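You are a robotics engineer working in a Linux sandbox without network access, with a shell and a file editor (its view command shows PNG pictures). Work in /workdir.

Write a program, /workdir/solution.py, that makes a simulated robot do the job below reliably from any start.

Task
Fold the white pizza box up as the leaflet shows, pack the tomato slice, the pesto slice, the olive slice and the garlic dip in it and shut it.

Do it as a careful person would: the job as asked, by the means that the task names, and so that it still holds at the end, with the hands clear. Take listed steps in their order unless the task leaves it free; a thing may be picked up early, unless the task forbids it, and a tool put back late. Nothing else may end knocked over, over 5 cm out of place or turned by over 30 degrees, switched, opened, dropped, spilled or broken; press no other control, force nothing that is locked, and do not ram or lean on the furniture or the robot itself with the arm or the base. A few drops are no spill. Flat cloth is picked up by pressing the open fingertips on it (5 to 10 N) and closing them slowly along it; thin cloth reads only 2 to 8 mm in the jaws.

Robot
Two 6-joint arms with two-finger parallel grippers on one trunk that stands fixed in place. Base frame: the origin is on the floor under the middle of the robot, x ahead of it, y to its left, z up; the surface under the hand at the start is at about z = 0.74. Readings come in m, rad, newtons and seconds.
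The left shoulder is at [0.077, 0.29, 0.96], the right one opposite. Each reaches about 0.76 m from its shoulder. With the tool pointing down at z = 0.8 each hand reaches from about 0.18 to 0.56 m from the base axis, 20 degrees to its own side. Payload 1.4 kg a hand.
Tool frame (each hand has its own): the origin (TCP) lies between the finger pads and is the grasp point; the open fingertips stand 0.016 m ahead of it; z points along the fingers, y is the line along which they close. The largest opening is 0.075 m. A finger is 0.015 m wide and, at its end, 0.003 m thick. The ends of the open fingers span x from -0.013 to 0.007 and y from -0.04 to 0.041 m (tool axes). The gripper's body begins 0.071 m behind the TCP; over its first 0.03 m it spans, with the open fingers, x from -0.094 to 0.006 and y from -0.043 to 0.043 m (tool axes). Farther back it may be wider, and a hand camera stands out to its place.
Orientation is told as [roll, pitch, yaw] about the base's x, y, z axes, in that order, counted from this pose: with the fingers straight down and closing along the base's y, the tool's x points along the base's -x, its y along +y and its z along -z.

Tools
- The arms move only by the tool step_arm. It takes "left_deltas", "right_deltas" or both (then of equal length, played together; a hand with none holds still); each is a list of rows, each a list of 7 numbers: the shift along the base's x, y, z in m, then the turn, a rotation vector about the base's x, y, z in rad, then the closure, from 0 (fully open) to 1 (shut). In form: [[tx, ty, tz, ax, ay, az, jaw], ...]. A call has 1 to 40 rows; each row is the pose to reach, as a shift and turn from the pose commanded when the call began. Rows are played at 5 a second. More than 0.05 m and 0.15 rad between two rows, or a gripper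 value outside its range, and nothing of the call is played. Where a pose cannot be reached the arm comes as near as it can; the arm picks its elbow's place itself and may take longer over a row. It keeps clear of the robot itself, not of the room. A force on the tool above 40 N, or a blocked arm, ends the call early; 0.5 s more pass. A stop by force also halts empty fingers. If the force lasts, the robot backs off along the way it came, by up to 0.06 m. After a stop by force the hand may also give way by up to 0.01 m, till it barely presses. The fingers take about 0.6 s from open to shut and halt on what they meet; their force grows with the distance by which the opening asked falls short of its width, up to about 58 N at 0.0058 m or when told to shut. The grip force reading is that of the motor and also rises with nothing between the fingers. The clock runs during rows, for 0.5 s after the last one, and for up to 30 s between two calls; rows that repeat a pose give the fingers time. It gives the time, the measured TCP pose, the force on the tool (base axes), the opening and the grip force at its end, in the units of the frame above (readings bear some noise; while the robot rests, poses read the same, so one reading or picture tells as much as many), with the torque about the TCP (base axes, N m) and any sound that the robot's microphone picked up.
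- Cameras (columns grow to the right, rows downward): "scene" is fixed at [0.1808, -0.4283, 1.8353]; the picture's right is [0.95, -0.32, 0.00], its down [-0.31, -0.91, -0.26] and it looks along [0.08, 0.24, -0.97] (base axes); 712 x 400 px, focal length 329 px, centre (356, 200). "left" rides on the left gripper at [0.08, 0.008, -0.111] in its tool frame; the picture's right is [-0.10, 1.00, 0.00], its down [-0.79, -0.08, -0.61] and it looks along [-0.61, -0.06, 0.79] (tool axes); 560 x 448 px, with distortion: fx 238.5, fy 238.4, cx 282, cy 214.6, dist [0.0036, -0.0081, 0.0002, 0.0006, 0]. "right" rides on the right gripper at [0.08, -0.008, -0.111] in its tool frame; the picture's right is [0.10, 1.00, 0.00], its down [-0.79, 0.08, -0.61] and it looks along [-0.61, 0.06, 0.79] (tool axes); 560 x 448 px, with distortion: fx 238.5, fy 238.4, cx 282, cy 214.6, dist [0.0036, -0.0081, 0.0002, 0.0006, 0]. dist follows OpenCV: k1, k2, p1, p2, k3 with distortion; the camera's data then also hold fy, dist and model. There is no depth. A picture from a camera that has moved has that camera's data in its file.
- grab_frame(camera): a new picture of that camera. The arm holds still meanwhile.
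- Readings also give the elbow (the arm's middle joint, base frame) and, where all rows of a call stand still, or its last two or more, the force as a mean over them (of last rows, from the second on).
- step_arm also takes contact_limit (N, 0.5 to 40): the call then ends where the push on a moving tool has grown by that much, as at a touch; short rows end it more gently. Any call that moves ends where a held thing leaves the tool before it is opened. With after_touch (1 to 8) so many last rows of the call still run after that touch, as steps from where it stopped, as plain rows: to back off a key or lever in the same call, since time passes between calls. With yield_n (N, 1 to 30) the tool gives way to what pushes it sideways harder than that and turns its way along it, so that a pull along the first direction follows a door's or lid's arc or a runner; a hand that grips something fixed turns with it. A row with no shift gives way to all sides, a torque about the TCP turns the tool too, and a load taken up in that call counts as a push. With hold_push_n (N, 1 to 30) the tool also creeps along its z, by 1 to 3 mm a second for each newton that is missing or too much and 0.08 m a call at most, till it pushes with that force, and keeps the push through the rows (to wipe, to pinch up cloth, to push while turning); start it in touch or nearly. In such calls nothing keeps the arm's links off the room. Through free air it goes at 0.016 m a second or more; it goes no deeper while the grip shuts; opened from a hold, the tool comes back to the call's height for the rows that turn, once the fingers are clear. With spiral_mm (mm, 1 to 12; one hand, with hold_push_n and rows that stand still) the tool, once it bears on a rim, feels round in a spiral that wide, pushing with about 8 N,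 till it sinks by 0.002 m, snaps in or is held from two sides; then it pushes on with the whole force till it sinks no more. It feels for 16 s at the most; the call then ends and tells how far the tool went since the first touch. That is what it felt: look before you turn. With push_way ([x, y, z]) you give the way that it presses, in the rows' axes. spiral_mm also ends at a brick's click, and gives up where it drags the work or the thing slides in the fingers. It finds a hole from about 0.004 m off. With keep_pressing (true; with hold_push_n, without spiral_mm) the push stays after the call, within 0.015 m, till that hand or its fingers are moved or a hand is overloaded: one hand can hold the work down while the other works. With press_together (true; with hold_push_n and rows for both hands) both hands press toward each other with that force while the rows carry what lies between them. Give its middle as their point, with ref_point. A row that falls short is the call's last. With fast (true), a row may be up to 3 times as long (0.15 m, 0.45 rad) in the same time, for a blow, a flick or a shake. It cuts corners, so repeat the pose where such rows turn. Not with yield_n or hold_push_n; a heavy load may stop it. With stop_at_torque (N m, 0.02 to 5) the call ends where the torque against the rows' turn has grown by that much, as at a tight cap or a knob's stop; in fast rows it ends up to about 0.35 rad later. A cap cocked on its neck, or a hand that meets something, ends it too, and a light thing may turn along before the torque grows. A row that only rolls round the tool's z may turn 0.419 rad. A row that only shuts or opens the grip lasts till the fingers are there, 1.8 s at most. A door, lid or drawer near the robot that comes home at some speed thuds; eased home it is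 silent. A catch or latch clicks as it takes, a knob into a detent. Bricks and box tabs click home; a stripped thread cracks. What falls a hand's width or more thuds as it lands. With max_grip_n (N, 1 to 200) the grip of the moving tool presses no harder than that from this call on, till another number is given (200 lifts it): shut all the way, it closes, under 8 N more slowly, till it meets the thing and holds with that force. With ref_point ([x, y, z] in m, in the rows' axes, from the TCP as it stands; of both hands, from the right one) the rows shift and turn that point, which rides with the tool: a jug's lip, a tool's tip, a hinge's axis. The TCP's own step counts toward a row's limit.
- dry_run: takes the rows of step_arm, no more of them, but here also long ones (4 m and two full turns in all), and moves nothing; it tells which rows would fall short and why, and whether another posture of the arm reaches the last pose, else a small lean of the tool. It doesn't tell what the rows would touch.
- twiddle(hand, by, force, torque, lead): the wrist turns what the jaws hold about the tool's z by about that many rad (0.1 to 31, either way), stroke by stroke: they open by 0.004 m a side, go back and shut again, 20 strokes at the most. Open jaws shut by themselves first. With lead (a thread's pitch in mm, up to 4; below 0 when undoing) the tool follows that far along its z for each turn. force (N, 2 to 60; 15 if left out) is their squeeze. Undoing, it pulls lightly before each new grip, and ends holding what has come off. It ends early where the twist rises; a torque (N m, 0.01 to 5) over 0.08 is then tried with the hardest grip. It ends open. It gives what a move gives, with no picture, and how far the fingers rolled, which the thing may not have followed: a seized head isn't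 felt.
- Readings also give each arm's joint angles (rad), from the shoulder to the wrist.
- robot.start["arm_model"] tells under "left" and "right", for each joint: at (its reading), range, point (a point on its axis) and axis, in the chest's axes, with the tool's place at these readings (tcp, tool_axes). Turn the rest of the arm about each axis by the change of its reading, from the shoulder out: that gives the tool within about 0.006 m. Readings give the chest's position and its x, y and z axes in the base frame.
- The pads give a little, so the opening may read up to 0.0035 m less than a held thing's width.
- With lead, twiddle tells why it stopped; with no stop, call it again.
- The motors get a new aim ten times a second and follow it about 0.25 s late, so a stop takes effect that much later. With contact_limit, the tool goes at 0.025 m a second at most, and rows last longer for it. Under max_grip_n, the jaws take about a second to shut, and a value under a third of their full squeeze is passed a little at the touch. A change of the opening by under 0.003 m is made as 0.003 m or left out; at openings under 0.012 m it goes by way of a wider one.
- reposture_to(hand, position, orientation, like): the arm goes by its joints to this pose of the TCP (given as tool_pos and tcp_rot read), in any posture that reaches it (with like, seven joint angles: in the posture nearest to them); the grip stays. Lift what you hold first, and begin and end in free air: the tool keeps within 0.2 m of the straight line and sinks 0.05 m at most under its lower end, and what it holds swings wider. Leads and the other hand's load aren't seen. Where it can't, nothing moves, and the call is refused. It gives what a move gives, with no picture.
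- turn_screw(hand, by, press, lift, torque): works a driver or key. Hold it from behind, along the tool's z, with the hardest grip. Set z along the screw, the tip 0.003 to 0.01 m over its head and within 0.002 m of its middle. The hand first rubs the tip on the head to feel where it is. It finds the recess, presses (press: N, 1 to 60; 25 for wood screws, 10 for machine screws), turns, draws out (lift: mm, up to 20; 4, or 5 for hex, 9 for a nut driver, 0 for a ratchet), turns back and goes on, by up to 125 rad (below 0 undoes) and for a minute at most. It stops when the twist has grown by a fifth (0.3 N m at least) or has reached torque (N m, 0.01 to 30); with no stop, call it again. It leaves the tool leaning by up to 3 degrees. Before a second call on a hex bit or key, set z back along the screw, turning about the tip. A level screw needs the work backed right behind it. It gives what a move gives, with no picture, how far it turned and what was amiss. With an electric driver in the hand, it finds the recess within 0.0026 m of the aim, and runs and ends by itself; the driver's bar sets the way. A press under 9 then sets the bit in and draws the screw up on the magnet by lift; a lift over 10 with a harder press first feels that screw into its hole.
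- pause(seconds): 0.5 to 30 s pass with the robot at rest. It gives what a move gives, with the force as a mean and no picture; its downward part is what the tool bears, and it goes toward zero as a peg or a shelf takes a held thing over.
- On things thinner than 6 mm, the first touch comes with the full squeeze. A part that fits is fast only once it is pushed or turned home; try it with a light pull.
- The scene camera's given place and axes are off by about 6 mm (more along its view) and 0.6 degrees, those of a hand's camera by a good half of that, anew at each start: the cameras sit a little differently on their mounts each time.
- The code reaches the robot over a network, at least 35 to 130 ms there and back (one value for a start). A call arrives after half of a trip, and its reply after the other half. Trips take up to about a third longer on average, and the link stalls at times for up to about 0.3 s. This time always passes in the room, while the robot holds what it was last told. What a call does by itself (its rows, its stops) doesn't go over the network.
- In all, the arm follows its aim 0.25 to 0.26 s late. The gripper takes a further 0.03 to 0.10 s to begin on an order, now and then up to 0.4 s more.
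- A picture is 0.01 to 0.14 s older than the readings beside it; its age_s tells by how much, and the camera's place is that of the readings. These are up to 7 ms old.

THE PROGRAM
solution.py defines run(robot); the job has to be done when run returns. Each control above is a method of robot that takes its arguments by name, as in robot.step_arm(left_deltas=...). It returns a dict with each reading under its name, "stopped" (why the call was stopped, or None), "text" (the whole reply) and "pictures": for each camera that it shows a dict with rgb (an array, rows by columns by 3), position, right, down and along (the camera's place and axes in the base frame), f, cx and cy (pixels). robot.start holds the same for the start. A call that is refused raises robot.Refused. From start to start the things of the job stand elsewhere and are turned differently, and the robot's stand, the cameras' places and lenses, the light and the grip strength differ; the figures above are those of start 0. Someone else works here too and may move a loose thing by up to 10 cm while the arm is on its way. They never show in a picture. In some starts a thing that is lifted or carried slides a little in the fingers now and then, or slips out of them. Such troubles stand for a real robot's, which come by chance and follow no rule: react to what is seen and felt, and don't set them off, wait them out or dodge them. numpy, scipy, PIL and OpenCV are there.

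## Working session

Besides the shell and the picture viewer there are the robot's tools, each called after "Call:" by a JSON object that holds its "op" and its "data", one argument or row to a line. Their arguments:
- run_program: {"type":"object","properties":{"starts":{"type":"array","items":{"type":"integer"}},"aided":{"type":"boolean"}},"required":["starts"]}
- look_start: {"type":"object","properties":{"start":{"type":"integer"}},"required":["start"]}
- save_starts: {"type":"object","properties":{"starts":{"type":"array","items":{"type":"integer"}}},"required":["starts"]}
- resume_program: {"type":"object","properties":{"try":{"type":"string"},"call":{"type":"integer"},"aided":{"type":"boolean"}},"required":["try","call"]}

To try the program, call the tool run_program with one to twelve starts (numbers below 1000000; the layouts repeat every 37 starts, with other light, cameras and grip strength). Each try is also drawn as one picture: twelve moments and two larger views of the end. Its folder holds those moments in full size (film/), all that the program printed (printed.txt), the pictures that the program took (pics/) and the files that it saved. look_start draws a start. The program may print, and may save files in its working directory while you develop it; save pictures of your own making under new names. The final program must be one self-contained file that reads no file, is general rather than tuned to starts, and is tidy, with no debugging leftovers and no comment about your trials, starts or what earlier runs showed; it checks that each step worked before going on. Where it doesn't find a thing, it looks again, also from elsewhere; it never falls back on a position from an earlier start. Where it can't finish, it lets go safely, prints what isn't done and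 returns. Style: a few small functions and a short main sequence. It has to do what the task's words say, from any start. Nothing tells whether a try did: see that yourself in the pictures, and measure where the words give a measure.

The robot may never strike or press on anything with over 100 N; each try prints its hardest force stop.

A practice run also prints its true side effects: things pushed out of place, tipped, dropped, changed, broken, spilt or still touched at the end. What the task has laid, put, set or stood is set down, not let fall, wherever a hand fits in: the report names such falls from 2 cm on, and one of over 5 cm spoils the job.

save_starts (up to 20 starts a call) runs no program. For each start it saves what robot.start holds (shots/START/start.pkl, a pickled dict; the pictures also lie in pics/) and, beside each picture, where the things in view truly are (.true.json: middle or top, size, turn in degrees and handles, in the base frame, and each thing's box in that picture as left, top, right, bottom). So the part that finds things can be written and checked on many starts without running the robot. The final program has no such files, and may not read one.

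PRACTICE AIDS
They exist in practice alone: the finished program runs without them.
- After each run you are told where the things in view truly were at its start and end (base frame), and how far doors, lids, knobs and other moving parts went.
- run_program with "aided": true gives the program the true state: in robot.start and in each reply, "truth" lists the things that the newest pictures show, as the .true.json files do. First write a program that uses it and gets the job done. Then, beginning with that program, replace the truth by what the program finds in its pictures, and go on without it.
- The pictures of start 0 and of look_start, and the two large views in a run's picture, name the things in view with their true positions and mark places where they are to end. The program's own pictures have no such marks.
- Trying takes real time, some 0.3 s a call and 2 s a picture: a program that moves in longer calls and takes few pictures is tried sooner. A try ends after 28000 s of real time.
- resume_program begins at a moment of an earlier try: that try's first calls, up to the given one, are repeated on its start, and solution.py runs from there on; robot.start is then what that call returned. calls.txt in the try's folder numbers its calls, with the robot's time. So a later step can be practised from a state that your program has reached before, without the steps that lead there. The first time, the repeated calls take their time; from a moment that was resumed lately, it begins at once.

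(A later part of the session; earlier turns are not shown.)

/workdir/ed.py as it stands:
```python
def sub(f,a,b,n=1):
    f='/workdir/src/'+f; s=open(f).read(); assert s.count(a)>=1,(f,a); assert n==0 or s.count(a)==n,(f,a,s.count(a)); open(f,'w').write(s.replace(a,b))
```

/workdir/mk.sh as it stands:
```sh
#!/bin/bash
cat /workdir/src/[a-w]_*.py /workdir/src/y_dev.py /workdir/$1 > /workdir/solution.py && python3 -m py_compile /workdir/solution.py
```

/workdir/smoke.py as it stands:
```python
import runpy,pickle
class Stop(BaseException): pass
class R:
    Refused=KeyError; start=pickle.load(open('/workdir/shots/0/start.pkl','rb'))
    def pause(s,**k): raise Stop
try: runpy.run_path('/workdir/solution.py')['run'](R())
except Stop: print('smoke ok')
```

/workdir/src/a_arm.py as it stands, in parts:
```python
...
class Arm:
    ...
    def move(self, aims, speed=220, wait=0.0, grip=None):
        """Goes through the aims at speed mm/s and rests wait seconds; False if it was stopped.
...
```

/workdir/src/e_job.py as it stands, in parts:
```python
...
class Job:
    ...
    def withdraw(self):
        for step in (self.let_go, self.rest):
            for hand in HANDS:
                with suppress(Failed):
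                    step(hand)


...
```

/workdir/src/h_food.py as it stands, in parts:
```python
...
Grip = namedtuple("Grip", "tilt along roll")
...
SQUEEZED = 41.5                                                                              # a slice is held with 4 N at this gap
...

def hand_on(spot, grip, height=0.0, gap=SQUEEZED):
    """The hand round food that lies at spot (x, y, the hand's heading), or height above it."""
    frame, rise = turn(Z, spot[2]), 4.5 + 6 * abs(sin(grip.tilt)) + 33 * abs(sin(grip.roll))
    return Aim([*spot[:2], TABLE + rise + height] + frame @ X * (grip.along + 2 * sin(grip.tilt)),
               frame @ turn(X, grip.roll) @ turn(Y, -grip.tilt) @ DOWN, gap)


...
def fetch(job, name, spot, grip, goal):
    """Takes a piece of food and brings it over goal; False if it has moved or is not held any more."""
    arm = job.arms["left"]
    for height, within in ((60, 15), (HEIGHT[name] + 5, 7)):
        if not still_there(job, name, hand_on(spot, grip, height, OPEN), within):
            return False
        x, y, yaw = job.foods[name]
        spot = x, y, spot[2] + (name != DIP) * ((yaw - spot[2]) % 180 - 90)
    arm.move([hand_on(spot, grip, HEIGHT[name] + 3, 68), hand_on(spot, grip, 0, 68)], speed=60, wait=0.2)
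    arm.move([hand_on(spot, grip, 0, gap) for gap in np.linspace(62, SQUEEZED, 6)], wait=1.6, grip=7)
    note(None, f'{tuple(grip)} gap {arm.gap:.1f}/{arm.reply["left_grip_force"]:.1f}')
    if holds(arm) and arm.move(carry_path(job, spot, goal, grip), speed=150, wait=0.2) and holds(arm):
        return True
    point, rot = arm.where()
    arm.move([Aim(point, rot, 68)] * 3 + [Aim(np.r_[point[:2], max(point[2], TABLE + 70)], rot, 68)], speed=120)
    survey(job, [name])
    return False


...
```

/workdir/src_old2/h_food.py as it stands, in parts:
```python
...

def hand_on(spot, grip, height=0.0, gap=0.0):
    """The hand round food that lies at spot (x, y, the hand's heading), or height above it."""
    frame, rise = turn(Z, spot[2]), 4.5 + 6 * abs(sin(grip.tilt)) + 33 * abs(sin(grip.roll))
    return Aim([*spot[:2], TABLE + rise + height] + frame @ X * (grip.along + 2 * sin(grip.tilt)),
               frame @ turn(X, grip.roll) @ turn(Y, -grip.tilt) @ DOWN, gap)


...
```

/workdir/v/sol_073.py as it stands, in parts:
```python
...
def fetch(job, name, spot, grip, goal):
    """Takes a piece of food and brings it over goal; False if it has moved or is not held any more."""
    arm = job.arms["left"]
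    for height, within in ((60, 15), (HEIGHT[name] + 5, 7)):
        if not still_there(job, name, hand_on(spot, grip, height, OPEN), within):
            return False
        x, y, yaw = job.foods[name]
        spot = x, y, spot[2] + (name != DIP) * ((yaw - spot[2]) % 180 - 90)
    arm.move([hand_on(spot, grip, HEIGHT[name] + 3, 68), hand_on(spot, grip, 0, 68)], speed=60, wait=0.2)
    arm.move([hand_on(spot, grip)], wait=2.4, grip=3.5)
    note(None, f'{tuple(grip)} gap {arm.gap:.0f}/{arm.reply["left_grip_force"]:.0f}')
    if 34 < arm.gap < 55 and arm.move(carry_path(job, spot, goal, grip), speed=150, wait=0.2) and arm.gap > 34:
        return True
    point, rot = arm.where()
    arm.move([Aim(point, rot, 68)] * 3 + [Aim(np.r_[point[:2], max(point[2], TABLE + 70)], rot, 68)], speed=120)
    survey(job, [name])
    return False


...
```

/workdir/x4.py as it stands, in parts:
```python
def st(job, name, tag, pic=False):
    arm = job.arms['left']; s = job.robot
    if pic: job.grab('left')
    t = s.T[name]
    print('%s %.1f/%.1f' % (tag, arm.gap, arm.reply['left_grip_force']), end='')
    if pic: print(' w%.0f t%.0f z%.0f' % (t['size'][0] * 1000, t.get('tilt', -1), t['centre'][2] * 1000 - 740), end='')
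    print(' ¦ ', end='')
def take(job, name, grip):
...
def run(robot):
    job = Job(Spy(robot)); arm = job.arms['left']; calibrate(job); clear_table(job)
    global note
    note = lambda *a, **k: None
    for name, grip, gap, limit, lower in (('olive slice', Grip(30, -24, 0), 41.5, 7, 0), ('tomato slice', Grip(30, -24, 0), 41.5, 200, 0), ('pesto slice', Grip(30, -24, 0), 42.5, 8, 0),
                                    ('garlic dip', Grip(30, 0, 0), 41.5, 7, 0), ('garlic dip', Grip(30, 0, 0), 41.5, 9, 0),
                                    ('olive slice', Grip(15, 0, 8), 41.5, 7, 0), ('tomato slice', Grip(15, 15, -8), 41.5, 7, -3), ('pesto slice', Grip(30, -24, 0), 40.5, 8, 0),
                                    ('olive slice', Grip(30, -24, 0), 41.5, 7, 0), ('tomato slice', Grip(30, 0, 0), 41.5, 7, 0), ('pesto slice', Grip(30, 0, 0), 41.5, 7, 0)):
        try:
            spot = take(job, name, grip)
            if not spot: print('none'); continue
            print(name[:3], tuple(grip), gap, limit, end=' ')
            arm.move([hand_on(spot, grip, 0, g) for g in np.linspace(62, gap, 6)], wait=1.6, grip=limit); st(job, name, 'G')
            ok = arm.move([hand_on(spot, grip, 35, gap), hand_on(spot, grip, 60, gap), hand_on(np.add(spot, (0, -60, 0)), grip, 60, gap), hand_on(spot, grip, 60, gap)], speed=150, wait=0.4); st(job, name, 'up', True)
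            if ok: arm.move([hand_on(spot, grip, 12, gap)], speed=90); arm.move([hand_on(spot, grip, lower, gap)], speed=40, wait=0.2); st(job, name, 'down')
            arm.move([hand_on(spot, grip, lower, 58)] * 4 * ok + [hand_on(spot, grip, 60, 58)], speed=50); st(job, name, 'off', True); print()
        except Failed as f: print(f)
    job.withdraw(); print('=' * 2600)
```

Call:
{"op": "run_program", "data": {
  "starts": [14,13,18],
  "aided": true
}}

```text
start 14: the program ran to its end; ended at 512 s after 256 calls; force stops 0; side effects: order slice1 broken; order slice3 broken; pesto slice was let fall 4 cm into its place; picture: runs/076_start14/film.png
truly, at the start (base frame, m): white pizza box middle [0.434, -0.385, 0.741], turned 175.0 degrees; tomato slice middle [0.358, 0.06, 0.749], turned -32.0 degrees; white pizza box inside top [0.433, -0.386, 0.743], turned 175.0 degrees; pesto slice middle [0.589, -0.084, 0.749], turned -131.0 degrees; olive slice middle [0.629, 0.153, 0.749], turned -18.0 degrees; garlic dip middle [0.379, -0.059, 0.751], turned 125.0 degrees; white pizza box right front ear middle [0.328, -0.252, 0.741], turned to -0.0 degrees (shut 90.0, open 0.0); white pizza box front wall middle [0.445, -0.262, 0.741], turned to -0.0 degrees (shut 90.0, open 0.0); white pizza box right side middle [0.316, -0.374, 0.741], turned to 0.0 degrees (shut 90.0, open 0.0); white pizza box wall top middle [0.448, -0.232, 0.741], turned to -0.0 degrees (shut 90.0, open 0.0); white pizza box inner wall middle [0.451, -0.203, 0.741], turned to -0.0 degrees (shut 90.0, open 0.0); white pizza box left front ear middle [0.563, -0.274, 0.741], turned to -0.0 degrees (shut 90.0, open 0.0); white pizza box right back ear middle [0.304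, -0.496, 0.741], turned to 0.0 degrees (shut 90.0, open 0.0); white pizza box left side middle [0.551, -0.396, 0.741], turned to 0.0 degrees (shut 90.0, open 0.0); white pizza box back wall middle [0.422, -0.507, 0.741], turned to -0.0 degrees (shut 90.0, open 0.0); white pizza box left back ear middle [0.539, -0.518, 0.741], turned to 0.0 degrees (shut 90.0, open 0.0)
truly, at the end (base frame, m): white pizza box middle [0.434, -0.385, 0.741], turned 175.0 degrees; tomato slice middle [0.296, 0.251, 0.745], turned 7.0 degrees; white pizza box inside top [0.433, -0.386, 0.743], turned 175.0 degrees; pesto slice middle [0.463, 0.213, 0.749], turned -168.0 degrees; olive slice middle [0.543, 0.24, 0.748], turned 9.0 degrees; garlic dip middle [0.392, 0.248, 0.751], turned 108.0 degrees; white pizza box right side middle [0.316, -0.374, 0.741], turned to 0.0 degrees (shut 90.0, open 0.0); white pizza box right back ear middle [0.304, -0.496, 0.741], turned to 0.0 degrees (shut 90.0, open 0.0); white pizza box right front ear middle [0.328, -0.252, 0.741], turned to -0.0 degrees (shut 90.0, open 0.0); white pizza box back wall middle [0.422, -0.507, 0.741], turned to -0.0 degrees (shut 90.0, open 0.0); white pizza box front wall middle [0.445, -0.262, 0.741], turned to -0.0 degrees (shut 90.0, open 0.0); white pizza box right lid wing middle [0.303, -0.618, 0.741], turned to 0.0 degrees (shut 90.0, open 0.0); white pizza box wall top middle [0.448, -0.232, 0.741], turned to -0.0 degrees (shut 90.0, open 0.0); white pizza box inner wall middle [0.451, -0.203, 0.741], turned to -0.0 degrees (shut 90.0, open 0.0); white pizza box lid middle [0.411, -0.625, 0.741], turned to 0.0 degrees (shut 90.0, open 0.0); white pizza box left side middle [0.551, -0.396, 0.741], turned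 to 0.0 degrees (shut 90.0, open 0.0)
truly, parts that move: white pizza box right front ear turns from 90 (shut) to 0 (open) degrees: -0 at the start, -0 to -0 on the way, -0 at the end; white pizza box front wall turns from 90 (shut) to 0 (open) degrees: -0 at the start, -0 to -0 on the way, -0 at the end; white pizza box right side turns from 90 (shut) to 0 (open) degrees: 0 at the start, 0 to 0 on the way, 0 at the end; white pizza box wall top turns from 90 (shut) to 0 (open) degrees: -0 at the start, -0 to -0 on the way, -0 at the end; white pizza box inner wall turns from 90 (shut) to 0 (open) degrees: -0 at the start, -0 to -0 on the way, -0 at the end; white pizza box left front ear turns from 90 (shut) to 0 (open) degrees: -0 at the start, -0 to -0 on the way, -0 at the end; white pizza box right back ear turns from 90 (shut) to 0 (open) degrees: 0 at the start, 0 to 0 on the way, 0 at the end; white pizza box left side turns from 90 (shut) to 0 (open) degrees: 0 at the start, 0 to 0 on the way, 0 at the end
=====================================================================================================================================================================================================================================================================================================================================================================================================================================================================================================================================================================================================================================================================================================================================================================================================================================================================================================================================================================================================================================================================================================================================================================================================================================================================================================================================================================================================================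==============================================================================================================================================================================================================================================================================================================================================================================================================================================================================================================================================================================================================================================================================================================================================================================================================================================================================================================================================================================================================================================================================================================================================================================

start 13: the program ran to its end; ended at 323 s after 175 calls; force stops 0; side effects: order slice1 broken; picture: runs/076_start13/film.png
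truly, at the start (base frame, m): white pizza box middle [0.474, -0.077, 0.741], turned 159.0 degrees; tomato slice middle [0.337, 0.147, 0.749], turned -81.0 degrees; white pizza box inside top [0.473, -0.079, 0.743], turned 159.0 degrees; pesto slice middle [0.378, 0.3, 0.749], turned -5.0 degrees; olive slice middle [0.679, 0.194, 0.749], turned 92.0 degrees; garlic dip middle [0.564, 0.331, 0.751], turned 96.0 degrees; white pizza box right side middle [0.364, -0.034, 0.741], turned to 0.0 degrees (shut 90.0, open 0.0); white pizza box right back ear middle [0.319, -0.148, 0.741], turned to 0.0 degrees (shut 90.0, open 0.0); white pizza box right front ear middle [0.408, 0.08, 0.741], turned to -0.0 degrees (shut 90.0, open 0.0); white pizza box back wall middle [0.429, -0.192, 0.741], turned to -0.0 degrees (shut 90.0, open 0.0); white pizza box right lid wing middle [0.284, -0.266, 0.741], turned to 0.0 degrees (shut 90.0, open 0.0); white pizza box front wall middle [0.519, 0.038, 0.741], turned to -0.0 degrees (shut 90.0, open 0.0); white pizza box inner wall middle [0.54, 0.093, 0.741], turned to -0.0 degrees (shut 90.0, open 0.0); white pizza box wall top middle [0.529, 0.066, 0.741], turned to -0.0 degrees (shut 90.0, open 0.0); white pizza box lid middle [0.386, -0.302, 0.741], turned to 0.0 degrees (shut 90.0, open 0.0); white pizza box left side middle [0.584, -0.12, 0.741], turned to 0.0 degrees (shut 90.0, open 0.0)
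truly, at the end (base frame, m): white pizza box middle [0.474, -0.077, 0.741], turned 159.0 degrees; tomato slice middle [0.473, 0.253, 0.748], turned -166.0 degrees; white pizza box inside top [0.473, -0.079, 0.743], turned 159.0 degrees; pesto slice middle [0.375, 0.301, 0.749], turned -6.0 degrees; olive slice middle [0.638, 0.27, 0.749], turned 98.0 degrees; garlic dip middle [0.563, 0.331, 0.751], turned 96.0 degrees; white pizza box lid flap middle [0.345, -0.407, 0.741], turned to 0.0 degrees (shut 90.0, open 0.0); white pizza box lid middle [0.386, -0.302, 0.741], turned to 0.0 degrees (shut 90.0, open 0.0); white pizza box right lid wing middle [0.284, -0.266, 0.741], turned to 0.0 degrees (shut 90.0, open 0.0); white pizza box left lid wing middle [0.485, -0.344, 0.741], turned to 0.0 degrees (shut 90.0, open 0.0); white pizza box back wall middle [0.429, -0.192, 0.741], turned to -0.0 degrees (shut 90.0, open 0.0); white pizza box right back ear middle [0.319, -0.148, 0.741], turned to 0.0 degrees (shut 90.0, open 0.0); white pizza box right front ear middle [0.408, 0.08, 0.741], turned to -0.0 degrees (shut 90.0, open 0.0); white pizza box left back ear middle [0.539, -0.234, 0.741], turned to 0.0 degrees (shut 90.0, open 0.0); white pizza box inner wall middle [0.54, 0.093, 0.741], turned to -0.0 degrees (shut 90.0, open 0.0); white pizza box wall top middle [0.529, 0.066, 0.741], turned to -0.0 degrees (shut 90.0, open 0.0)
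truly, parts that move: white pizza box right side turns from 90 (shut) to 0 (open) degrees: 0 at the start, 0 to 0 on the way, 0 at the end; white pizza box right back ear turns from 90 (shut) to 0 (open) degrees: 0 at the start, 0 to 0 on the way, 0 at the end; white pizza box right front ear turns from 90 (shut) to 0 (open) degrees: -0 at the start, -0 to -0 on the way, -0 at the end; white pizza box back wall turns from 90 (shut) to 0 (open) degrees: -0 at the start, -0 to -0 on the way, -0 at the end; white pizza box right lid wing turns from 90 (shut) to 0 (open) degrees: 0 at the start, 0 to 0 on the way, 0 at the end; white pizza box front wall turns from 90 (shut) to 0 (open) degrees: -0 at the start, -0 to -0 on the way, -0 at the end; white pizza box inner wall turns from 90 (shut) to 0 (open) degrees: -0 at the start, -0 to -0 on the way, -0 at the end; white pizza box wall top turns from 90 (shut) to 0 (open) degrees: -0 at the start, -0 to -0 on the way, -0 at the end
===========================================================================================================================================================================================================================================================================================================================================================================================================================================================================================================================================================================================================================================================================================================================================================================================================================================================================================================================================================================================================================================================================================================================================================================================================================================================================================================================================================================================================================================================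========================================================================================================================================================================================================================================================================================================================================================================================================================================================================================================================================================================================================================================================================================================================================================================================================================================================================================================================================================================================================================================================================================================================================

start 18: the program ran to its end; ended at 433 s after 241 calls; force stops 0; side effects: order slice1 broken; picture: runs/076_start18/film.png
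truly, at the start (base frame, m): white pizza box middle [0.377, -0.317, 0.741], turned -161.0 degrees; tomato slice middle [0.291, 0.06, 0.749], turned -95.0 degrees; white pizza box inside top [0.377, -0.318, 0.743], turned -161.0 degrees; pesto slice middle [0.245, 0.135, 0.749], turned -89.0 degrees; olive slice middle [0.355, 0.252, 0.749], turned -110.0 degrees; garlic dip middle [0.491, -0.005, 0.751], turned -28.0 degrees; white pizza box front wall middle [0.337, -0.2, 0.741], turned to -0.0 degrees (shut 90.0, open 0.0); white pizza box wall top middle [0.328, -0.171, 0.741], turned to -0.0 degrees (shut 90.0, open 0.0); white pizza box right front ear middle [0.226, -0.238, 0.741], turned to -0.0 degrees (shut 90.0, open 0.0); white pizza box inner wall middle [0.319, -0.144, 0.741], turned to -0.0 degrees (shut 90.0, open 0.0); white pizza box right side middle [0.264, -0.354, 0.741], turned to 0.0 degrees (shut 90.0, open 0.0); white pizza box left front ear middle [0.449, -0.163, 0.741], turned to -0.0 degrees (shut 90.0, open 0.0); white pizza box left side middle [0.489, -0.279, 0.741], turned to 0.0 degrees (shut 90.0, open 0.0); white pizza box back wall middle [0.416, -0.434, 0.741], turned to -0.0 degrees (shut 90.0, open 0.0); white pizza box right back ear middle [0.304, -0.47, 0.741], turned to 0.0 degrees (shut 90.0, open 0.0); white pizza box left back ear middle [0.527, -0.395, 0.741], turned to 0.0 degrees (shut 90.0, open 0.0)
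truly, at the end (base frame, m): white pizza box middle [0.377, -0.317, 0.741], turned -161.0 degrees; tomato slice middle [0.452, 0.22, 0.746], turned -172.0 degrees; white pizza box inside top [0.377, -0.318, 0.743], turned -161.0 degrees; pesto slice middle [0.539, 0.25, 0.749], turned -166.0 degrees; olive slice middle [0.3, 0.252, 0.749], turned -169.0 degrees; garlic dip middle [0.381, 0.255, 0.751], turned -46.0 degrees; white pizza box right side middle [0.264, -0.354, 0.741], turned to 0.0 degrees (shut 90.0, open 0.0); white pizza box right back ear middle [0.304, -0.47, 0.741], turned to 0.0 degrees (shut 90.0, open 0.0); white pizza box back wall middle [0.416, -0.434, 0.741], turned to -0.0 degrees (shut 90.0, open 0.0); white pizza box right front ear middle [0.226, -0.238, 0.741], turned to -0.0 degrees (shut 90.0, open 0.0); white pizza box right lid wing middle [0.352, -0.583, 0.741], turned to 0.0 degrees (shut 90.0, open 0.0); white pizza box front wall middle [0.337, -0.2, 0.741], turned to -0.0 degrees (shut 90.0, open 0.0); white pizza box lid middle [0.453, -0.545, 0.741], turned to 0.0 degrees (shut 90.0, open 0.0); white pizza box wall top middle [0.328, -0.171, 0.741], turned to -0.0 degrees (shut 90.0, open 0.0); white pizza box left side middle [0.489, -0.279, 0.741], turned to 0.0 degrees (shut 90.0, open 0.0); white pizza box left back ear middle [0.527, -0.395, 0.741], turned to 0.0 degrees (shut 90.0, open 0.0)
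truly, parts that move: white pizza box front wall turns from 90 (shut) to 0 (open) degrees: -0 at the start, -0 to -0 on the way, -0 at the end; white pizza box wall top turns from 90 (shut) to 0 (open) degrees: -0 at the start, -0 to -0 on the way, -0 at the end; white pizza box right front ear turns from 90 (shut) to 0 (open) degrees: -0 at the start, -0 to -0 on the way, -0 at the end; white pizza box inner wall turns from 90 (shut) to 0 (open) degrees: -0 at the start, -0 to -0 on the way, -0 at the end; white pizza box right side turns from 90 (shut) to 0 (open) degrees: 0 at the start, 0 to 0 on the way, 0 at the end; white pizza box left front ear turns from 90 (shut) to 0 (open) degrees: -0 at the start, -0 to -0 on the way, -0 at the end; white pizza box left side turns from 90 (shut) to 0 (open) degrees: 0 at the start, 0 to 0 on the way, 0 at the end; white pizza box back wall turns from 90 (shut) to 0 (open) degrees: -0 at the start, -0 to -0 on the way, -0 at the end
============================================================================================================================================================================================================================================================================================================================================================================================================================================================================================================================================================================================================================================================================================================================================================================================================================================================================================================================================================================================================================================================================================================================================================================================================================================================================================================================================================================================================================================================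=======================================================================================================================================================================================================================================================================================================================================================================================================================================================================================================================================================================================================================================================================================================================================================================================================================================================================================================================================================================================================================================================================================================================================
```

```bash
cd /workdir && for s in 14 13 18; do echo "### $s"; grep -v "^====" runs/076_start$s/printed.txt | sed -E 's/[a-z]{3} [-0-9.]+ moved \[[^]]*\] err \[[^]]*\] //g' | cut -c1-300; done
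```

```text
### 14
[! 58  9 (left hand): LEFT] (15, 0, 0) gap 40.6/6.3
(15, 0, 0) gap 49.9/6.7
[! 82  12 (left hand): LEFT] (42, 0, 0) gap 39.4/8.2
[! 92  9 (left hand): LEFT] (30, 0, 0) gap 41.5/4.3
slid [-69.2  10.2   0. ] [-69.5  -4.5  -2. ] | g12/0 F4,-1,-1 box434,-385,-5 
[! 108  9 (left hand): LEFT] (0, 0, 0) gap 39.8/7.9
oli (30, -24, 0) 41.5 7 [! 122  8 (left hand): LEFT] G 41.1/1.3 ¦ up 41.1/0.6 w50 t36 z41 ¦ down 41.1/1.3 ¦ off 58.0/0.0 w50 t0 z9 ¦ 
tom (30, -24, 0) 41.5 200 [! 134  7 (left hand): LEFT] G 41.1/6.0 ¦ up 41.1/5.5 w50 t0 z70 ¦ down 41.1/6.1 ¦ off 58.0/0.0 w50 t0 z9 ¦ 
pes (30, -24, 0) 42.5 8 [! 146  10 (left hand): LEFT] G 41.8/3.6 ¦ up 41.8/4.5 w50 t0 z67 ¦ down 41.8/3.9 ¦ off 57.8/0.1 w50 t0 z9 ¦ 
gar (30, 0, 0) 41.5 7 G 50.3/7.4 ¦ up 50.3/6.5 w51 t0 z69 ¦ down 50.3/7.0 ¦ off 58.2/0.0 w51 t0 z11 ¦ 
gar (30, 0, 0) 41.5 9 G 50.3/7.0 ¦ up 50.3/6.7 w51 t0 z71 ¦ down 50.3/6.5 ¦ off 58.2/0.0 w51 t0 z11 ¦ 
oli (15, 0, 8) 41.5 7 [! 184  9 (left hand): LEFT] G 41.7/1.4 ¦ up 41.4/0.1 w50 t0 z9 ¦ down 41.4/0.1 ¦ off 58.3/0.0 w50 t0 z8 ¦ 
tom (15, 15, -8) 41.5 7 [! 197  10 (left hand): LEFT] G 41.3/0.2 ¦ up 41.3/0.0 w50 t0 z9 ¦ down 41.3/0.1 ¦ off 58.3/0.1 w50 t0 z8 ¦ 
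pes (30, -24, 0) 40.5 8 [! 211  10 (left hand): LEFT] G 40.6/5.3 ¦ up 40.5/5.8 w50 t0 z71 ¦ down 40.5/5.1 ¦ off 57.4/0.1 w50 t0 z9 ¦ 
oli (30, -24, 0) 41.5 7 G 40.6/1.2 ¦ up 40.6/1.6 w50 t39 z43 ¦ down 40.6/1.4 ¦ off 57.4/0.0 w50 t0 z8 ¦ 
tom (30, 0, 0) 41.5 7 G 41.1/0.5 ¦ up 40.9/0.2 w50 t0 z8 ¦ down 40.9/0.3 ¦ off 58.0/0.1 w50 t0 z5 ¦ 
pes (30, 0, 0) 41.5 7 G 41.8/3.8 ¦ [! 250  7 (left hand): LEFT] up 39.0/0.0 w50 t0 z9 ¦ off 58.0/0.0 w50 t0 z9 ¦ 
### 13
(15, 0, 0) gap 42.3/4.0
oli (30, -24, 0) 41.5 7 [! 59  8 (left hand): LEFT] G 40.7/5.8 ¦ up 40.7/5.9 w50 t1 z65 ¦ down 40.7/5.9 ¦ off 57.7/0.1 w50 t0 z9 ¦ 
tom (30, -24, 0) 41.5 200 [! 71  8 (left hand): LEFT] G 41.4/5.7 ¦ up 41.4/4.8 w50 t1 z68 ¦ down 41.4/4.9 ¦ off 58.2/0.2 w50 t0 z9 ¦ 
pes (30, -24, 0) 42.5 8 [! 83  11 (left hand): LEFT] G 42.6/4.4 ¦ up 42.3/4.5 w50 t3 z66 ¦ down 42.3/3.2 ¦ off 58.4/0.1 w50 t0 z9 ¦ 
gar (30, 0, 0) 41.5 7 G 50.1/7.1 ¦ up 50.1/6.5 w51 t0 z72 ¦ down 50.1/6.6 ¦ off 58.2/0.0 w51 t0 z11 ¦ 
gar (30, 0, 0) 41.5 9 G 49.9/11.6 ¦ up 49.9/11.4 w51 t0 z72 ¦ down 49.9/11.8 ¦ off 58.0/0.1 w51 t0 z11 ¦ 
none
tom (15, 15, -8) 41.5 7 [! 119  9 (left hand): LEFT] G 39.8/5.3 ¦ up 42.6/0.1 w50 t0 z9 ¦ down 42.3/0.1 ¦ off 58.4/0.1 w50 t1 z8 ¦ 
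pes (30, -24, 0) 40.5 8 G 40.7/5.7 ¦ up 40.7/6.5 w50 t0 z70 ¦ down 40.7/6.4 ¦ off 57.7/0.0 w50 t0 z9 ¦ 
oli (30, -24, 0) 41.5 7 G 41.9/4.6 ¦ up 41.9/4.3 w50 t33 z39 ¦ down 41.9/4.8 ¦ off 57.7/0.1 w50 t0 z9 ¦ 
tom (30, 0, 0) 41.5 7 G 42.1/3.3 ¦ up 42.1/3.1 w50 t1 z67 ¦ down 42.1/2.8 ¦ off 58.2/0.1 w50 t1 z8 ¦ 
pes (30, 0, 0) 41.5 7 G 42.1/4.1 ¦ up 42.1/4.1 w50 t0 z68 ¦ down 42.1/4.0 ¦ off 58.2/0.1 w50 t0 z9 ¦ 
### 18
[! 40  11 (left hand): LEFT] (-15, 15, 8) gap 41.4/6.1
[! 51  9 (left hand): LEFT] (15, 0, 0) gap 39.5/6.9
[! 61  10 (left hand): LEFT] (0, 0, 0) gap 39.7/5.5
[! 71  8 (left hand): LEFT] (15, 0, 0) gap 40.5/5.0
(15, 0, 0) gap 41.8/2.4
(15, 0, 0) gap 50.2/7.3
oli (30, -24, 0) 41.5 7 [! 105  10 (left hand): LEFT] G 40.3/3.8 ¦ up 40.3/4.2 w50 t1 z68 ¦ down 40.3/4.1 ¦ off 58.4/0.1 w50 t0 z9 ¦ 
tom (30, -24, 0) 41.5 200 G 41.2/1.1 ¦ up 40.9/0.1 w50 t0 z9 ¦ down 40.9/0.0 ¦ off 58.0/0.1 w50 t1 z9 ¦ 
pes (30, -24, 0) 42.5 8 [! 129  10 (left hand): LEFT] G 42.2/4.0 ¦ up 42.2/4.2 w50 t1 z67 ¦ down 42.2/4.2 ¦ off 58.2/0.0 w50 t0 z9 ¦ 
gar (30, 0, 0) 41.5 7 G 50.4/9.0 ¦ up 50.4/9.6 w51 t0 z69 ¦ down 50.4/9.0 ¦ off 58.4/0.1 w51 t0 z11 ¦ 
gar (30, 0, 0) 41.5 9 G 50.2/12.0 ¦ up 50.2/11.5 w51 t0 z69 ¦ down 50.2/11.7 ¦ off 58.2/0.1 w51 t0 z11 ¦ 
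oli (15, 0, 8) 41.5 7 [! 165  11 (left hand): LEFT] G 41.6/3.8 ¦ up 41.6/2.6 w50 t7 z66 ¦ down 41.6/3.1 ¦ off 57.5/0.0 w50 t0 z9 ¦ 
tom (15, 15, -8) 41.5 7 G 40.3/1.3 ¦ up 40.1/0.0 w50 t1 z9 ¦ down 39.9/0.2 ¦ off 58.0/0.0 w50 t2 z6 ¦ 
pes (30, -24, 0) 40.5 8 [! 199  10 (left hand): LEFT] G 40.7/6.6 ¦ [! 200  2 (left hand): LEFT] up 40.5/6.5 w50 t0 z28 ¦ off 57.5/0.1 w50 t0 z9 ¦ 
oli (30, -24, 0) 41.5 7 [! 209  8 (left hand): LEFT] G 40.9/3.0 ¦ up 40.9/3.1 w50 t1 z65 ¦ down 40.9/3.4 ¦ off 58.0/0.1 w50 t0 z9 ¦ 
tom (30, 0, 0) 41.5 7 G 39.9/1.3 ¦ up 39.9/1.1 w50 t3 z61 ¦ down 39.9/1.4 ¦ off 57.8/0.1 w50 t2 z6 ¦ 
pes (30, 0, 0) 41.5 7 G 42.0/4.1 ¦ up 42.0/4.4 w50 t0 z68 ¦ down 42.0/3.7 ¦ off 58.2/0.1 w50 t0 z9 ¦ 
```

```bash
cd /workdir && python3 - <<'E'
from ed import sub
sub('h_food.py', '''    arm.move([hand_on(spot, grip, 0, gap) for gap in np.linspace(62, SQUEEZED, 6)], wait=1.6, grip=7)
''', '''    arm.move([hand_on(spot, grip)], wait=2.4, grip=3.5)
''')
sub('h_food.py', 'height=0.0, gap=SQUEEZED', 'height=0.0, gap=0.0')
s=open('/workdir/x4.py').read()
i=s.index("    for name, grip, gap, limit"); j=s.index("    job.withdraw()")
s=s[:i]+'''    for name, kind in (('tomato slice', 'A'), ('olive slice', 'B'), ('pesto slice', 'C')):
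        try:
            grip = Grip(30, 0, 0); spot = take(job, name, grip)
            if not spot: print('none'); continue
            print(name[:3], kind, end=' ')
            for rep in range(14):
                if kind == 'A':
                    arm.move([hand_on(spot, grip, 0, 55)], wait=0.8, grip=200); arm.move([hand_on(spot, grip, 0, 42.5)], wait=1.2, grip=200); st(job, name, '')
                if kind == 'B':
                    arm.move([hand_on(spot, grip)], wait=2.4, grip=3); st(job, name, '')
                    if arm.gap > 44: arm.move([hand_on(spot, grip, 0, arm.gap - 3.3)], wait=1.2, grip=200); st(job, name, '+')
                if kind == 'C':
                    arm.move([hand_on(spot, grip)], wait=2.4, grip=4.6); st(job, name, '')
                arm.move([hand_on(spot, grip, 0, 62 + rep / 2)], wait=0.8)
            arm.move([hand_on(spot, grip, 60, 68)]); print()
            if kind == 'A':
                for rep in range(6):
                    arm.move([hand_on(spot, grip, 60, 55)], wait=0.8, grip=200); arm.move([hand_on(spot, grip, 60, 42.5)], wait=1.2, grip=200); st(job, name, 'e')
                print()
        except Failed as f: print(f)
'''+s[j:]
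open('/workdir/x4.py','w').write(s)
E
./mk.sh x4.py && python3 smoke.py
```

```text
smoke ok
```

Call:
{"op": "run_program", "data": {
  "starts": [8,2,19],
  "aided": true
}}

```text
start 8: the program ran to its end; ended at 433 s after 186 calls; force stops 0; side effects: order slice1 broken; picture: runs/077_start8/film.png
truly, at the start (base frame, m): white pizza box middle [0.399, -0.154, 0.741], turned -171.0 degrees; tomato slice middle [0.366, 0.359, 0.749], turned 42.0 degrees; white pizza box inside top [0.399, -0.156, 0.743], turned -171.0 degrees; pesto slice middle [0.314, 0.171, 0.749], turned 22.0 degrees; olive slice middle [0.558, 0.223, 0.749], turned 63.0 degrees; garlic dip middle [0.426, 0.245, 0.751], turned -50.0 degrees; white pizza box right front ear middle [0.263, -0.052, 0.741], turned to -0.0 degrees (shut 90.0, open 0.0); white pizza box front wall middle [0.38, -0.032, 0.741], turned to -0.0 degrees (shut 90.0, open 0.0); white pizza box wall top middle [0.375, -0.003, 0.741], turned to -0.0 degrees (shut 90.0, open 0.0); white pizza box right side middle [0.282, -0.173, 0.741], turned to 0.0 degrees (shut 90.0, open 0.0); white pizza box inner wall middle [0.371, 0.026, 0.741], turned to -0.0 degrees (shut 90.0, open 0.0); white pizza box left front ear middle [0.497, -0.015, 0.741], turned to -0.0 degrees (shut 90.0, open 0.0); white pizza box left side middle [0.516, -0.136, 0.741], turned to 0.0 degrees (shut 90.0, open 0.0); white pizza box right back ear middle [0.302, -0.294, 0.741], turned to 0.0 degrees (shut 90.0, open 0.0); white pizza box back wall middle [0.418, -0.276, 0.741], turned to -0.0 degrees (shut 90.0, open 0.0); white pizza box left back ear middle [0.535, -0.257, 0.741], turned to 0.0 degrees (shut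 90.0, open 0.0)
truly, at the end (base frame, m): white pizza box middle [0.399, -0.154, 0.741], turned -171.0 degrees; tomato slice middle [0.368, 0.357, 0.749], turned 41.0 degrees; white pizza box inside top [0.399, -0.156, 0.743], turned -171.0 degrees; pesto slice middle [0.305, 0.251, 0.749], turned 13.0 degrees; olive slice middle [0.545, 0.249, 0.749], turned 13.0 degrees; garlic dip middle [0.426, 0.245, 0.751], turned -50.0 degrees; white pizza box right lid wing middle [0.331, -0.413, 0.741], turned to 0.0 degrees (shut 90.0, open 0.0); white pizza box right back ear middle [0.302, -0.294, 0.741], turned to 0.0 degrees (shut 90.0, open 0.0); white pizza box lid middle [0.437, -0.393, 0.741], turned to 0.0 degrees (shut 90.0, open 0.0); white pizza box back wall middle [0.418, -0.276, 0.741], turned to -0.0 degrees (shut 90.0, open 0.0); white pizza box lid flap middle [0.454, -0.505, 0.741], turned to 0.0 degrees (shut 90.0, open 0.0); white pizza box right side middle [0.282, -0.173, 0.741], turned to 0.0 degrees (shut 90.0, open 0.0); white pizza box left lid wing middle [0.544, -0.379, 0.741], turned to 0.0 degrees (shut 90.0, open 0.0); white pizza box left back ear middle [0.535, -0.257, 0.741], turned to 0.0 degrees (shut 90.0, open 0.0); white pizza box inner wall middle [0.371, 0.026, 0.741], turned to -0.0 degrees (shut 90.0, open 0.0); white pizza box wall top middle [0.375, -0.003, 0.741], turned to -0.0 degrees (shut 90.0, open 0.0)
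truly, parts that move: white pizza box right front ear turns from 90 (shut) to 0 (open) degrees: -0 at the start, -0 to -0 on the way, -0 at the end; white pizza box front wall turns from 90 (shut) to 0 (open) degrees: -0 at the start, -0 to -0 on the way, -0 at the end; white pizza box wall top turns from 90 (shut) to 0 (open) degrees: -0 at the start, -0 to -0 on the way, -0 at the end; white pizza box right side turns from 90 (shut) to 0 (open) degrees: 0 at the start, 0 to 0 on the way, 0 at the end; white pizza box inner wall turns from 90 (shut) to 0 (open) degrees: -0 at the start, -0 to -0 on the way, -0 at the end; white pizza box left front ear turns from 90 (shut) to 0 (open) degrees: -0 at the start, -0 to -0 on the way, -0 at the end; white pizza box left side turns from 90 (shut) to 0 (open) degrees: 0 at the start, 0 to 0 on the way, 0 at the end; white pizza box right back ear turns from 90 (shut) to 0 (open) degrees: 0 at the start, 0 to 0 on the way, 0 at the end
===========================================================================================================================================================================================================================================================================================================================================================================================================================================================================================================================================================================================================================================================================================================================================================================================================================================================================================================================================================================================================================================================================================================================================================================================================================================================================================================================================================================================================================================================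========================================================================================================================================================================================================================================================================================================================================================================================================================================================================================================================================================================================================================================================================================================================================================================================================================================================================================================================================================================================================================================================================================================================================

start 2: the program ran to its end; ended at 509 s after 214 calls; force stops 0; side effects: none; picture: runs/077_start2/film.png
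truly, at the start (base frame, m): white pizza box middle [0.484, -0.202, 0.741], turned -170.0 degrees; tomato slice middle [0.285, 0.128, 0.749], turned -71.0 degrees; white pizza box inside top [0.484, -0.203, 0.743], turned -170.0 degrees; pesto slice middle [0.27, 0.331, 0.749], turned -4.0 degrees; olive slice middle [0.465, 0.114, 0.749], turned -107.0 degrees; garlic dip middle [0.409, 0.288, 0.751], turned -3.0 degrees; white pizza box right front ear middle [0.347, -0.101, 0.741], turned to -0.0 degrees (shut 90.0, open 0.0); white pizza box right side middle [0.368, -0.222, 0.741], turned to 0.0 degrees (shut 90.0, open 0.0); white pizza box front wall middle [0.464, -0.08, 0.741], turned to -0.0 degrees (shut 90.0, open 0.0); white pizza box wall top middle [0.459, -0.051, 0.741], turned to -0.0 degrees (shut 90.0, open 0.0); white pizza box inner wall middle [0.454, -0.022, 0.741], turned to -0.0 degrees (shut 90.0, open 0.0); white pizza box right back ear middle [0.388, -0.342, 0.741], turned to 0.0 degrees (shut 90.0, open 0.0); white pizza box left front ear middle [0.58, -0.061, 0.741], turned to -0.0 degrees (shut 90.0, open 0.0); white pizza box back wall middle [0.505, -0.323, 0.741], turned to -0.0 degrees (shut 90.0, open 0.0); white pizza box left side middle [0.601, -0.182, 0.741], turned to 0.0 degrees (shut 90.0, open 0.0); white pizza box left back ear middle [0.621, -0.303, 0.741], turned to 0.0 degrees (shut 90.0, open 0.0)
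truly, at the end (base frame, m): white pizza box middle [0.484, -0.202, 0.741], turned -170.0 degrees; tomato slice middle [0.554, 0.248, 0.749], turned -167.0 degrees; white pizza box inside top [0.484, -0.203, 0.743], turned -170.0 degrees; pesto slice middle [0.268, 0.331, 0.749], turned -3.0 degrees; olive slice middle [0.475, 0.253, 0.749], turned -167.0 degrees; garlic dip middle [0.397, 0.257, 0.751], turned -20.0 degrees; white pizza box right back ear middle [0.388, -0.342, 0.741], turned to 0.0 degrees (shut 90.0, open 0.0); white pizza box right lid wing middle [0.419, -0.461, 0.741], turned to 0.0 degrees (shut 90.0, open 0.0); white pizza box right side middle [0.368, -0.222, 0.741], turned to 0.0 degrees (shut 90.0, open 0.0); white pizza box back wall middle [0.505, -0.323, 0.741], turned to -0.0 degrees (shut 90.0, open 0.0); white pizza box lid middle [0.525, -0.44, 0.741], turned to 0.0 degrees (shut 90.0, open 0.0); white pizza box lid flap middle [0.544, -0.551, 0.741], turned to 0.0 degrees (shut 90.0, open 0.0); white pizza box right front ear middle [0.347, -0.101, 0.741], turned to -0.0 degrees (shut 90.0, open 0.0); white pizza box left lid wing middle [0.632, -0.425, 0.741], turned to 0.0 degrees (shut 90.0, open 0.0); white pizza box left back ear middle [0.621, -0.303, 0.741], turned to 0.0 degrees (shut 90.0, open 0.0); white pizza box front wall middle [0.464, -0.08, 0.741], turned to -0.0 degrees (shut 90.0, open 0.0)
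truly, parts that move: white pizza box right front ear turns from 90 (shut) to 0 (open) degrees: -0 at the start, -0 to -0 on the way, -0 at the end; white pizza box right side turns from 90 (shut) to 0 (open) degrees: 0 at the start, 0 to 0 on the way, 0 at the end; white pizza box front wall turns from 90 (shut) to 0 (open) degrees: -0 at the start, -0 to -0 on the way, -0 at the end; white pizza box wall top turns from 90 (shut) to 0 (open) degrees: -0 at the start, -0 to -0 on the way, -0 at the end; white pizza box inner wall turns from 90 (shut) to 0 (open) degrees: -0 at the start, -0 to -0 on the way, -0 at the end; white pizza box right back ear turns from 90 (shut) to 0 (open) degrees: 0 at the start, 0 to 0 on the way, 0 at the end; white pizza box left front ear turns from 90 (shut) to 0 (open) degrees: -0 at the start, -0 to -0 on the way, -0 at the end; white pizza box back wall turns from 90 (shut) to 0 (open) degrees: -0 at the start, -0 to -0 on the way, -0 at the end
=======================================================================================================================================================================================================================================================================================================================================================================================================================================================================================================================================================================================================================================================================================================================================================================================================================================================================================================================================================================================================================================================================================================================================================================================================================================================================================================================================================================================================================================================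============================================================================================================================================================================================================================================================================================================================================================================================================================================================================================================================================================================================================================================================================================================================================================================================================================================================================================================================================================================================================================================================================================================================================

start 19: the program ran to its end; ended at 452 s after 198 calls; force stops 0; side effects: none; picture: runs/077_start19/film.png
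truly, at the start (base frame, m): white pizza box middle [0.459, -0.08, 0.741], turned 156.0 degrees; tomato slice middle [0.55, 0.249, 0.749], turned 10.0 degrees; white pizza box inside top [0.458, -0.081, 0.743], turned 156.0 degrees; pesto slice middle [0.442, 0.277, 0.749], turned 25.0 degrees; olive slice middle [0.696, 0.218, 0.749], turned -58.0 degrees; garlic dip middle [0.402, 0.161, 0.751], turned 90.0 degrees; white pizza box right side middle [0.351, -0.031, 0.741], turned to 0.0 degrees (shut 90.0, open 0.0); white pizza box right back ear middle [0.301, -0.143, 0.741], turned to 0.0 degrees (shut 90.0, open 0.0); white pizza box back wall middle [0.409, -0.192, 0.741], turned to -0.0 degrees (shut 90.0, open 0.0); white pizza box right front ear middle [0.402, 0.081, 0.741], turned to -0.0 degrees (shut 90.0, open 0.0); white pizza box right lid wing middle [0.26, -0.259, 0.741], turned to 0.0 degrees (shut 90.0, open 0.0); white pizza box front wall middle [0.51, 0.033, 0.741], turned to -0.0 degrees (shut 90.0, open 0.0); white pizza box lid middle [0.36, -0.3, 0.741], turned to 0.0 degrees (shut 90.0, open 0.0); white pizza box wall top middle [0.522, 0.06, 0.741], turned to -0.0 degrees (shut 90.0, open 0.0); white pizza box left side middle [0.567, -0.128, 0.741], turned to 0.0 degrees (shut 90.0, open 0.0); white pizza box left back ear middle [0.517, -0.24, 0.741], turned to 0.0 degrees (shut 90.0, open 0.0)
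truly, at the end (base frame, m): white pizza box middle [0.459, -0.08, 0.741], turned 156.0 degrees; tomato slice middle [0.549, 0.245, 0.749], turned 7.0 degrees; white pizza box inside top [0.458, -0.081, 0.743], turned 156.0 degrees; pesto slice middle [0.467, 0.245, 0.749], turned 13.0 degrees; olive slice middle [0.311, 0.246, 0.749], turned -167.0 degrees; garlic dip middle [0.39, 0.249, 0.751], turned 72.0 degrees; white pizza box lid flap middle [0.314, -0.403, 0.741], turned to 0.0 degrees (shut 90.0, open 0.0); white pizza box lid middle [0.36, -0.3, 0.741], turned to 0.0 degrees (shut 90.0, open 0.0); white pizza box right lid wing middle [0.26, -0.259, 0.741], turned to 0.0 degrees (shut 90.0, open 0.0); white pizza box left lid wing middle [0.457, -0.347, 0.741], turned to 0.0 degrees (shut 90.0, open 0.0); white pizza box back wall middle [0.409, -0.192, 0.741], turned to -0.0 degrees (shut 90.0, open 0.0); white pizza box right back ear middle [0.301, -0.143, 0.741], turned to 0.0 degrees (shut 90.0, open 0.0); white pizza box right front ear middle [0.402, 0.081, 0.741], turned to -0.0 degrees (shut 90.0, open 0.0); white pizza box left back ear middle [0.517, -0.24, 0.741], turned to 0.0 degrees (shut 90.0, open 0.0); white pizza box inner wall middle [0.534, 0.087, 0.741], turned to -0.0 degrees (shut 90.0, open 0.0); white pizza box wall top middle [0.522, 0.06, 0.741], turned to -0.0 degrees (shut 90.0, open 0.0)
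truly, parts that move: white pizza box right side turns from 90 (shut) to 0 (open) degrees: 0 at the start, 0 to 0 on the way, 0 at the end; white pizza box right back ear turns from 90 (shut) to 0 (open) degrees: 0 at the start, 0 to 0 on the way, 0 at the end; white pizza box back wall turns from 90 (shut) to 0 (open) degrees: -0 at the start, -0 to -0 on the way, -0 at the end; white pizza box right front ear turns from 90 (shut) to 0 (open) degrees: -0 at the start, -0 to -0 on the way, -0 at the end; white pizza box right lid wing turns from 90 (shut) to 0 (open) degrees: 0 at the start, 0 to 0 on the way, 0 at the end; white pizza box front wall turns from 90 (shut) to 0 (open) degrees: -0 at the start, -0 to -0 on the way, -0 at the end; white pizza box lid turns from 90 (shut) to 0 (open) degrees: 0 at the start, 0 to 0 on the way, 0 at the end; white pizza box wall top turns from 90 (shut) to 0 (open) degrees: -0 at the start, -0 to -0 on the way, -0 at the end
======================================================================================================================================================================================================================================================================================================================================================================================================================================================================================================================================================================================================================================================================================================================================================================================================================================================================================================================================================================================================================================================================================================================================================================================================================================================================================================================================================================================================================================================================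=============================================================================================================================================================================================================================================================================================================================================================================================================================================================================================================================================================================================================================================================================================================================================================================================================================================================================================================================================================================================================================================================================================================================
```

```bash
cd /workdir && for s in 8 2 19; do echo "### $s"; grep -v "^====" runs/077_start$s/printed.txt | sed -E 's/[a-z]{3} [-0-9.]+ moved \[[^]]*\] err \[[^]]*\] //g; s/\[! [0-9]+ +([0-9]+) \(left hand\): LEFT\]/L\1/g; s/ +/ /g' | cut -c1-500; done
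```

```text
### 8
(15, 0, 0) gap 40.6/6.4
(15, 0, 0) gap 42.8/3.8
tom A L1 41.5/5.1 ¦ L2 42.2/4.6 ¦ L2 41.2/5.2 ¦ L1 41.2/5.3 ¦ L2 41.8/4.7 ¦ L2 41.8/5.3 ¦ L1 41.2/5.8 ¦ L1 40.3/6.5 ¦ L1 41.2/4.8 ¦ L1 41.2/5.1 ¦ L2 42.5/0.2 ¦ 42.2/0.7 ¦ 42.5/0.4 ¦ 42.5/0.9 ¦ 
e 42.5/0.0 ¦ e 42.5/0.0 ¦ e 42.5/0.1 ¦ e 42.5/0.1 ¦ e 42.5/0.1 ¦ e 42.5/0.1 ¦ 
oli B 42.8/4.2 ¦ 42.8/3.8 ¦ 42.8/3.3 ¦ 41.2/5.5 ¦ 43.7/2.9 ¦ 42.2/4.3 ¦ 42.2/4.4 ¦ 43.1/3.7 ¦ 44.3/1.9 ¦ L2 + 39.4/6.5 ¦ 42.5/2.9 ¦ 41.5/4.0 ¦ 41.8/3.5 ¦ 42.5/3.2 ¦ 41.8/3.5 ¦ 
pes C 40.9/6.2 ¦ 40.9/6.1 ¦ 42.5/3.7 ¦ 41.5/5.4 ¦ 41.2/5.7 ¦ 43.4/2.9 ¦ 43.7/2.7 ¦ 39.4/7.7 ¦ 40.9/5.3 ¦ 41.2/4.5 ¦ 42.5/3.5 ¦ 40.3/5.3 ¦ 40.6/5.6 ¦ 40.9/5.0 ¦ 
### 2
(-15, -15, 0) gap 41.5/5.3
(15, 0, 0) gap 50.5/3.4
(15, 0, 0) gap 42.8/3.7
tom A L3 41.5/5.3 ¦ 43.0/3.3 ¦ L2 42.5/4.8 ¦ 43.0/3.2 ¦ 42.8/3.8 ¦ L3 41.3/5.6 ¦ 43.0/3.6 ¦ L2 41.8/4.6 ¦ L2 41.5/5.5 ¦ 43.0/3.9 ¦ L3 42.0/4.8 ¦ L2 41.8/4.4 ¦ L3 41.5/5.0 ¦ 43.2/3.2 ¦ 
e 42.3/0.0 ¦ e 42.3/0.1 ¦ e 42.3/0.1 ¦ e 42.3/0.1 ¦ e 42.3/0.1 ¦ e 42.3/0.2 ¦ 
oli B 44.7/2.4 ¦ + 41.5/4.9 ¦ 42.8/3.7 ¦ 44.5/2.1 ¦ + 41.5/5.3 ¦ 38.7/6.9 ¦ 41.5/3.3 ¦ 45.7/2.4 ¦ L3 + 42.3/2.7 ¦ 42.0/2.6 ¦ 38.5/8.3 ¦ 46.7/2.9 ¦ L2 + 43.2/2.9 ¦ 40.3/3.7 ¦ 41.0/3.9 ¦ 41.8/2.3 ¦ 39.8/4.6 ¦ 40.0/4.5 ¦ 
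pes C 41.0/6.1 ¦ 41.0/6.1 ¦ 41.3/5.4 ¦ 42.8/3.8 ¦ 43.0/3.5 ¦ 43.5/2.7 ¦ 43.7/3.4 ¦ 41.0/6.0 ¦ 41.0/5.6 ¦ 41.5/4.5 ¦ 42.0/4.2 ¦ 43.2/3.4 ¦ 43.5/3.1 ¦ 41.5/5.0 ¦ 
### 19
(42, -15, 0) gap 43.0/3.6
(15, 0, 0) gap 42.9/3.5
(15, 0, 0) gap 50.5/3.1
tom A 43.1/3.3 ¦ 42.8/3.9 ¦ L3 41.6/5.2 ¦ 43.2/3.4 ¦ 42.8/3.8 ¦ L2 41.5/4.9 ¦ 43.1/3.3 ¦ 42.8/3.6 ¦ L2 41.5/5.2 ¦ 43.1/3.3 ¦ 42.8/3.7 ¦ L2 41.7/4.3 ¦ L4 41.3/6.0 ¦ 42.9/3.6 ¦ 
e 42.9/0.1 ¦ e 42.9/0.1 ¦ e 42.9/0.1 ¦ e 42.9/0.0 ¦ e 42.9/0.0 ¦ e 42.9/0.1 ¦ 
oli B 43.8/2.7 ¦ 42.9/3.8 ¦ 43.7/2.9 ¦ 44.6/2.5 ¦ + 41.6/4.8 ¦ 45.2/2.0 ¦ L3 + 42.0/4.5 ¦ 42.4/4.4 ¦ 43.3/3.3 ¦ 43.3/3.0 ¦ 43.3/3.4 ¦ 43.9/2.2 ¦ 42.3/4.6 ¦ 42.6/4.0 ¦ 42.7/3.5 ¦ 42.9/3.7 ¦ 
pes C 40.7/5.7 ¦ 41.1/5.9 ¦ 41.2/5.6 ¦ 41.8/4.6 ¦ 43.2/3.6 ¦ 43.5/3.3 ¦ 43.7/3.9 ¦ 43.8/2.2 ¦ 41.6/5.3 ¦ 41.5/4.7 ¦ 42.1/4.1 ¦ 43.3/3.0 ¦ 43.5/3.3 ¦ 43.7/3.1 ¦ 
```

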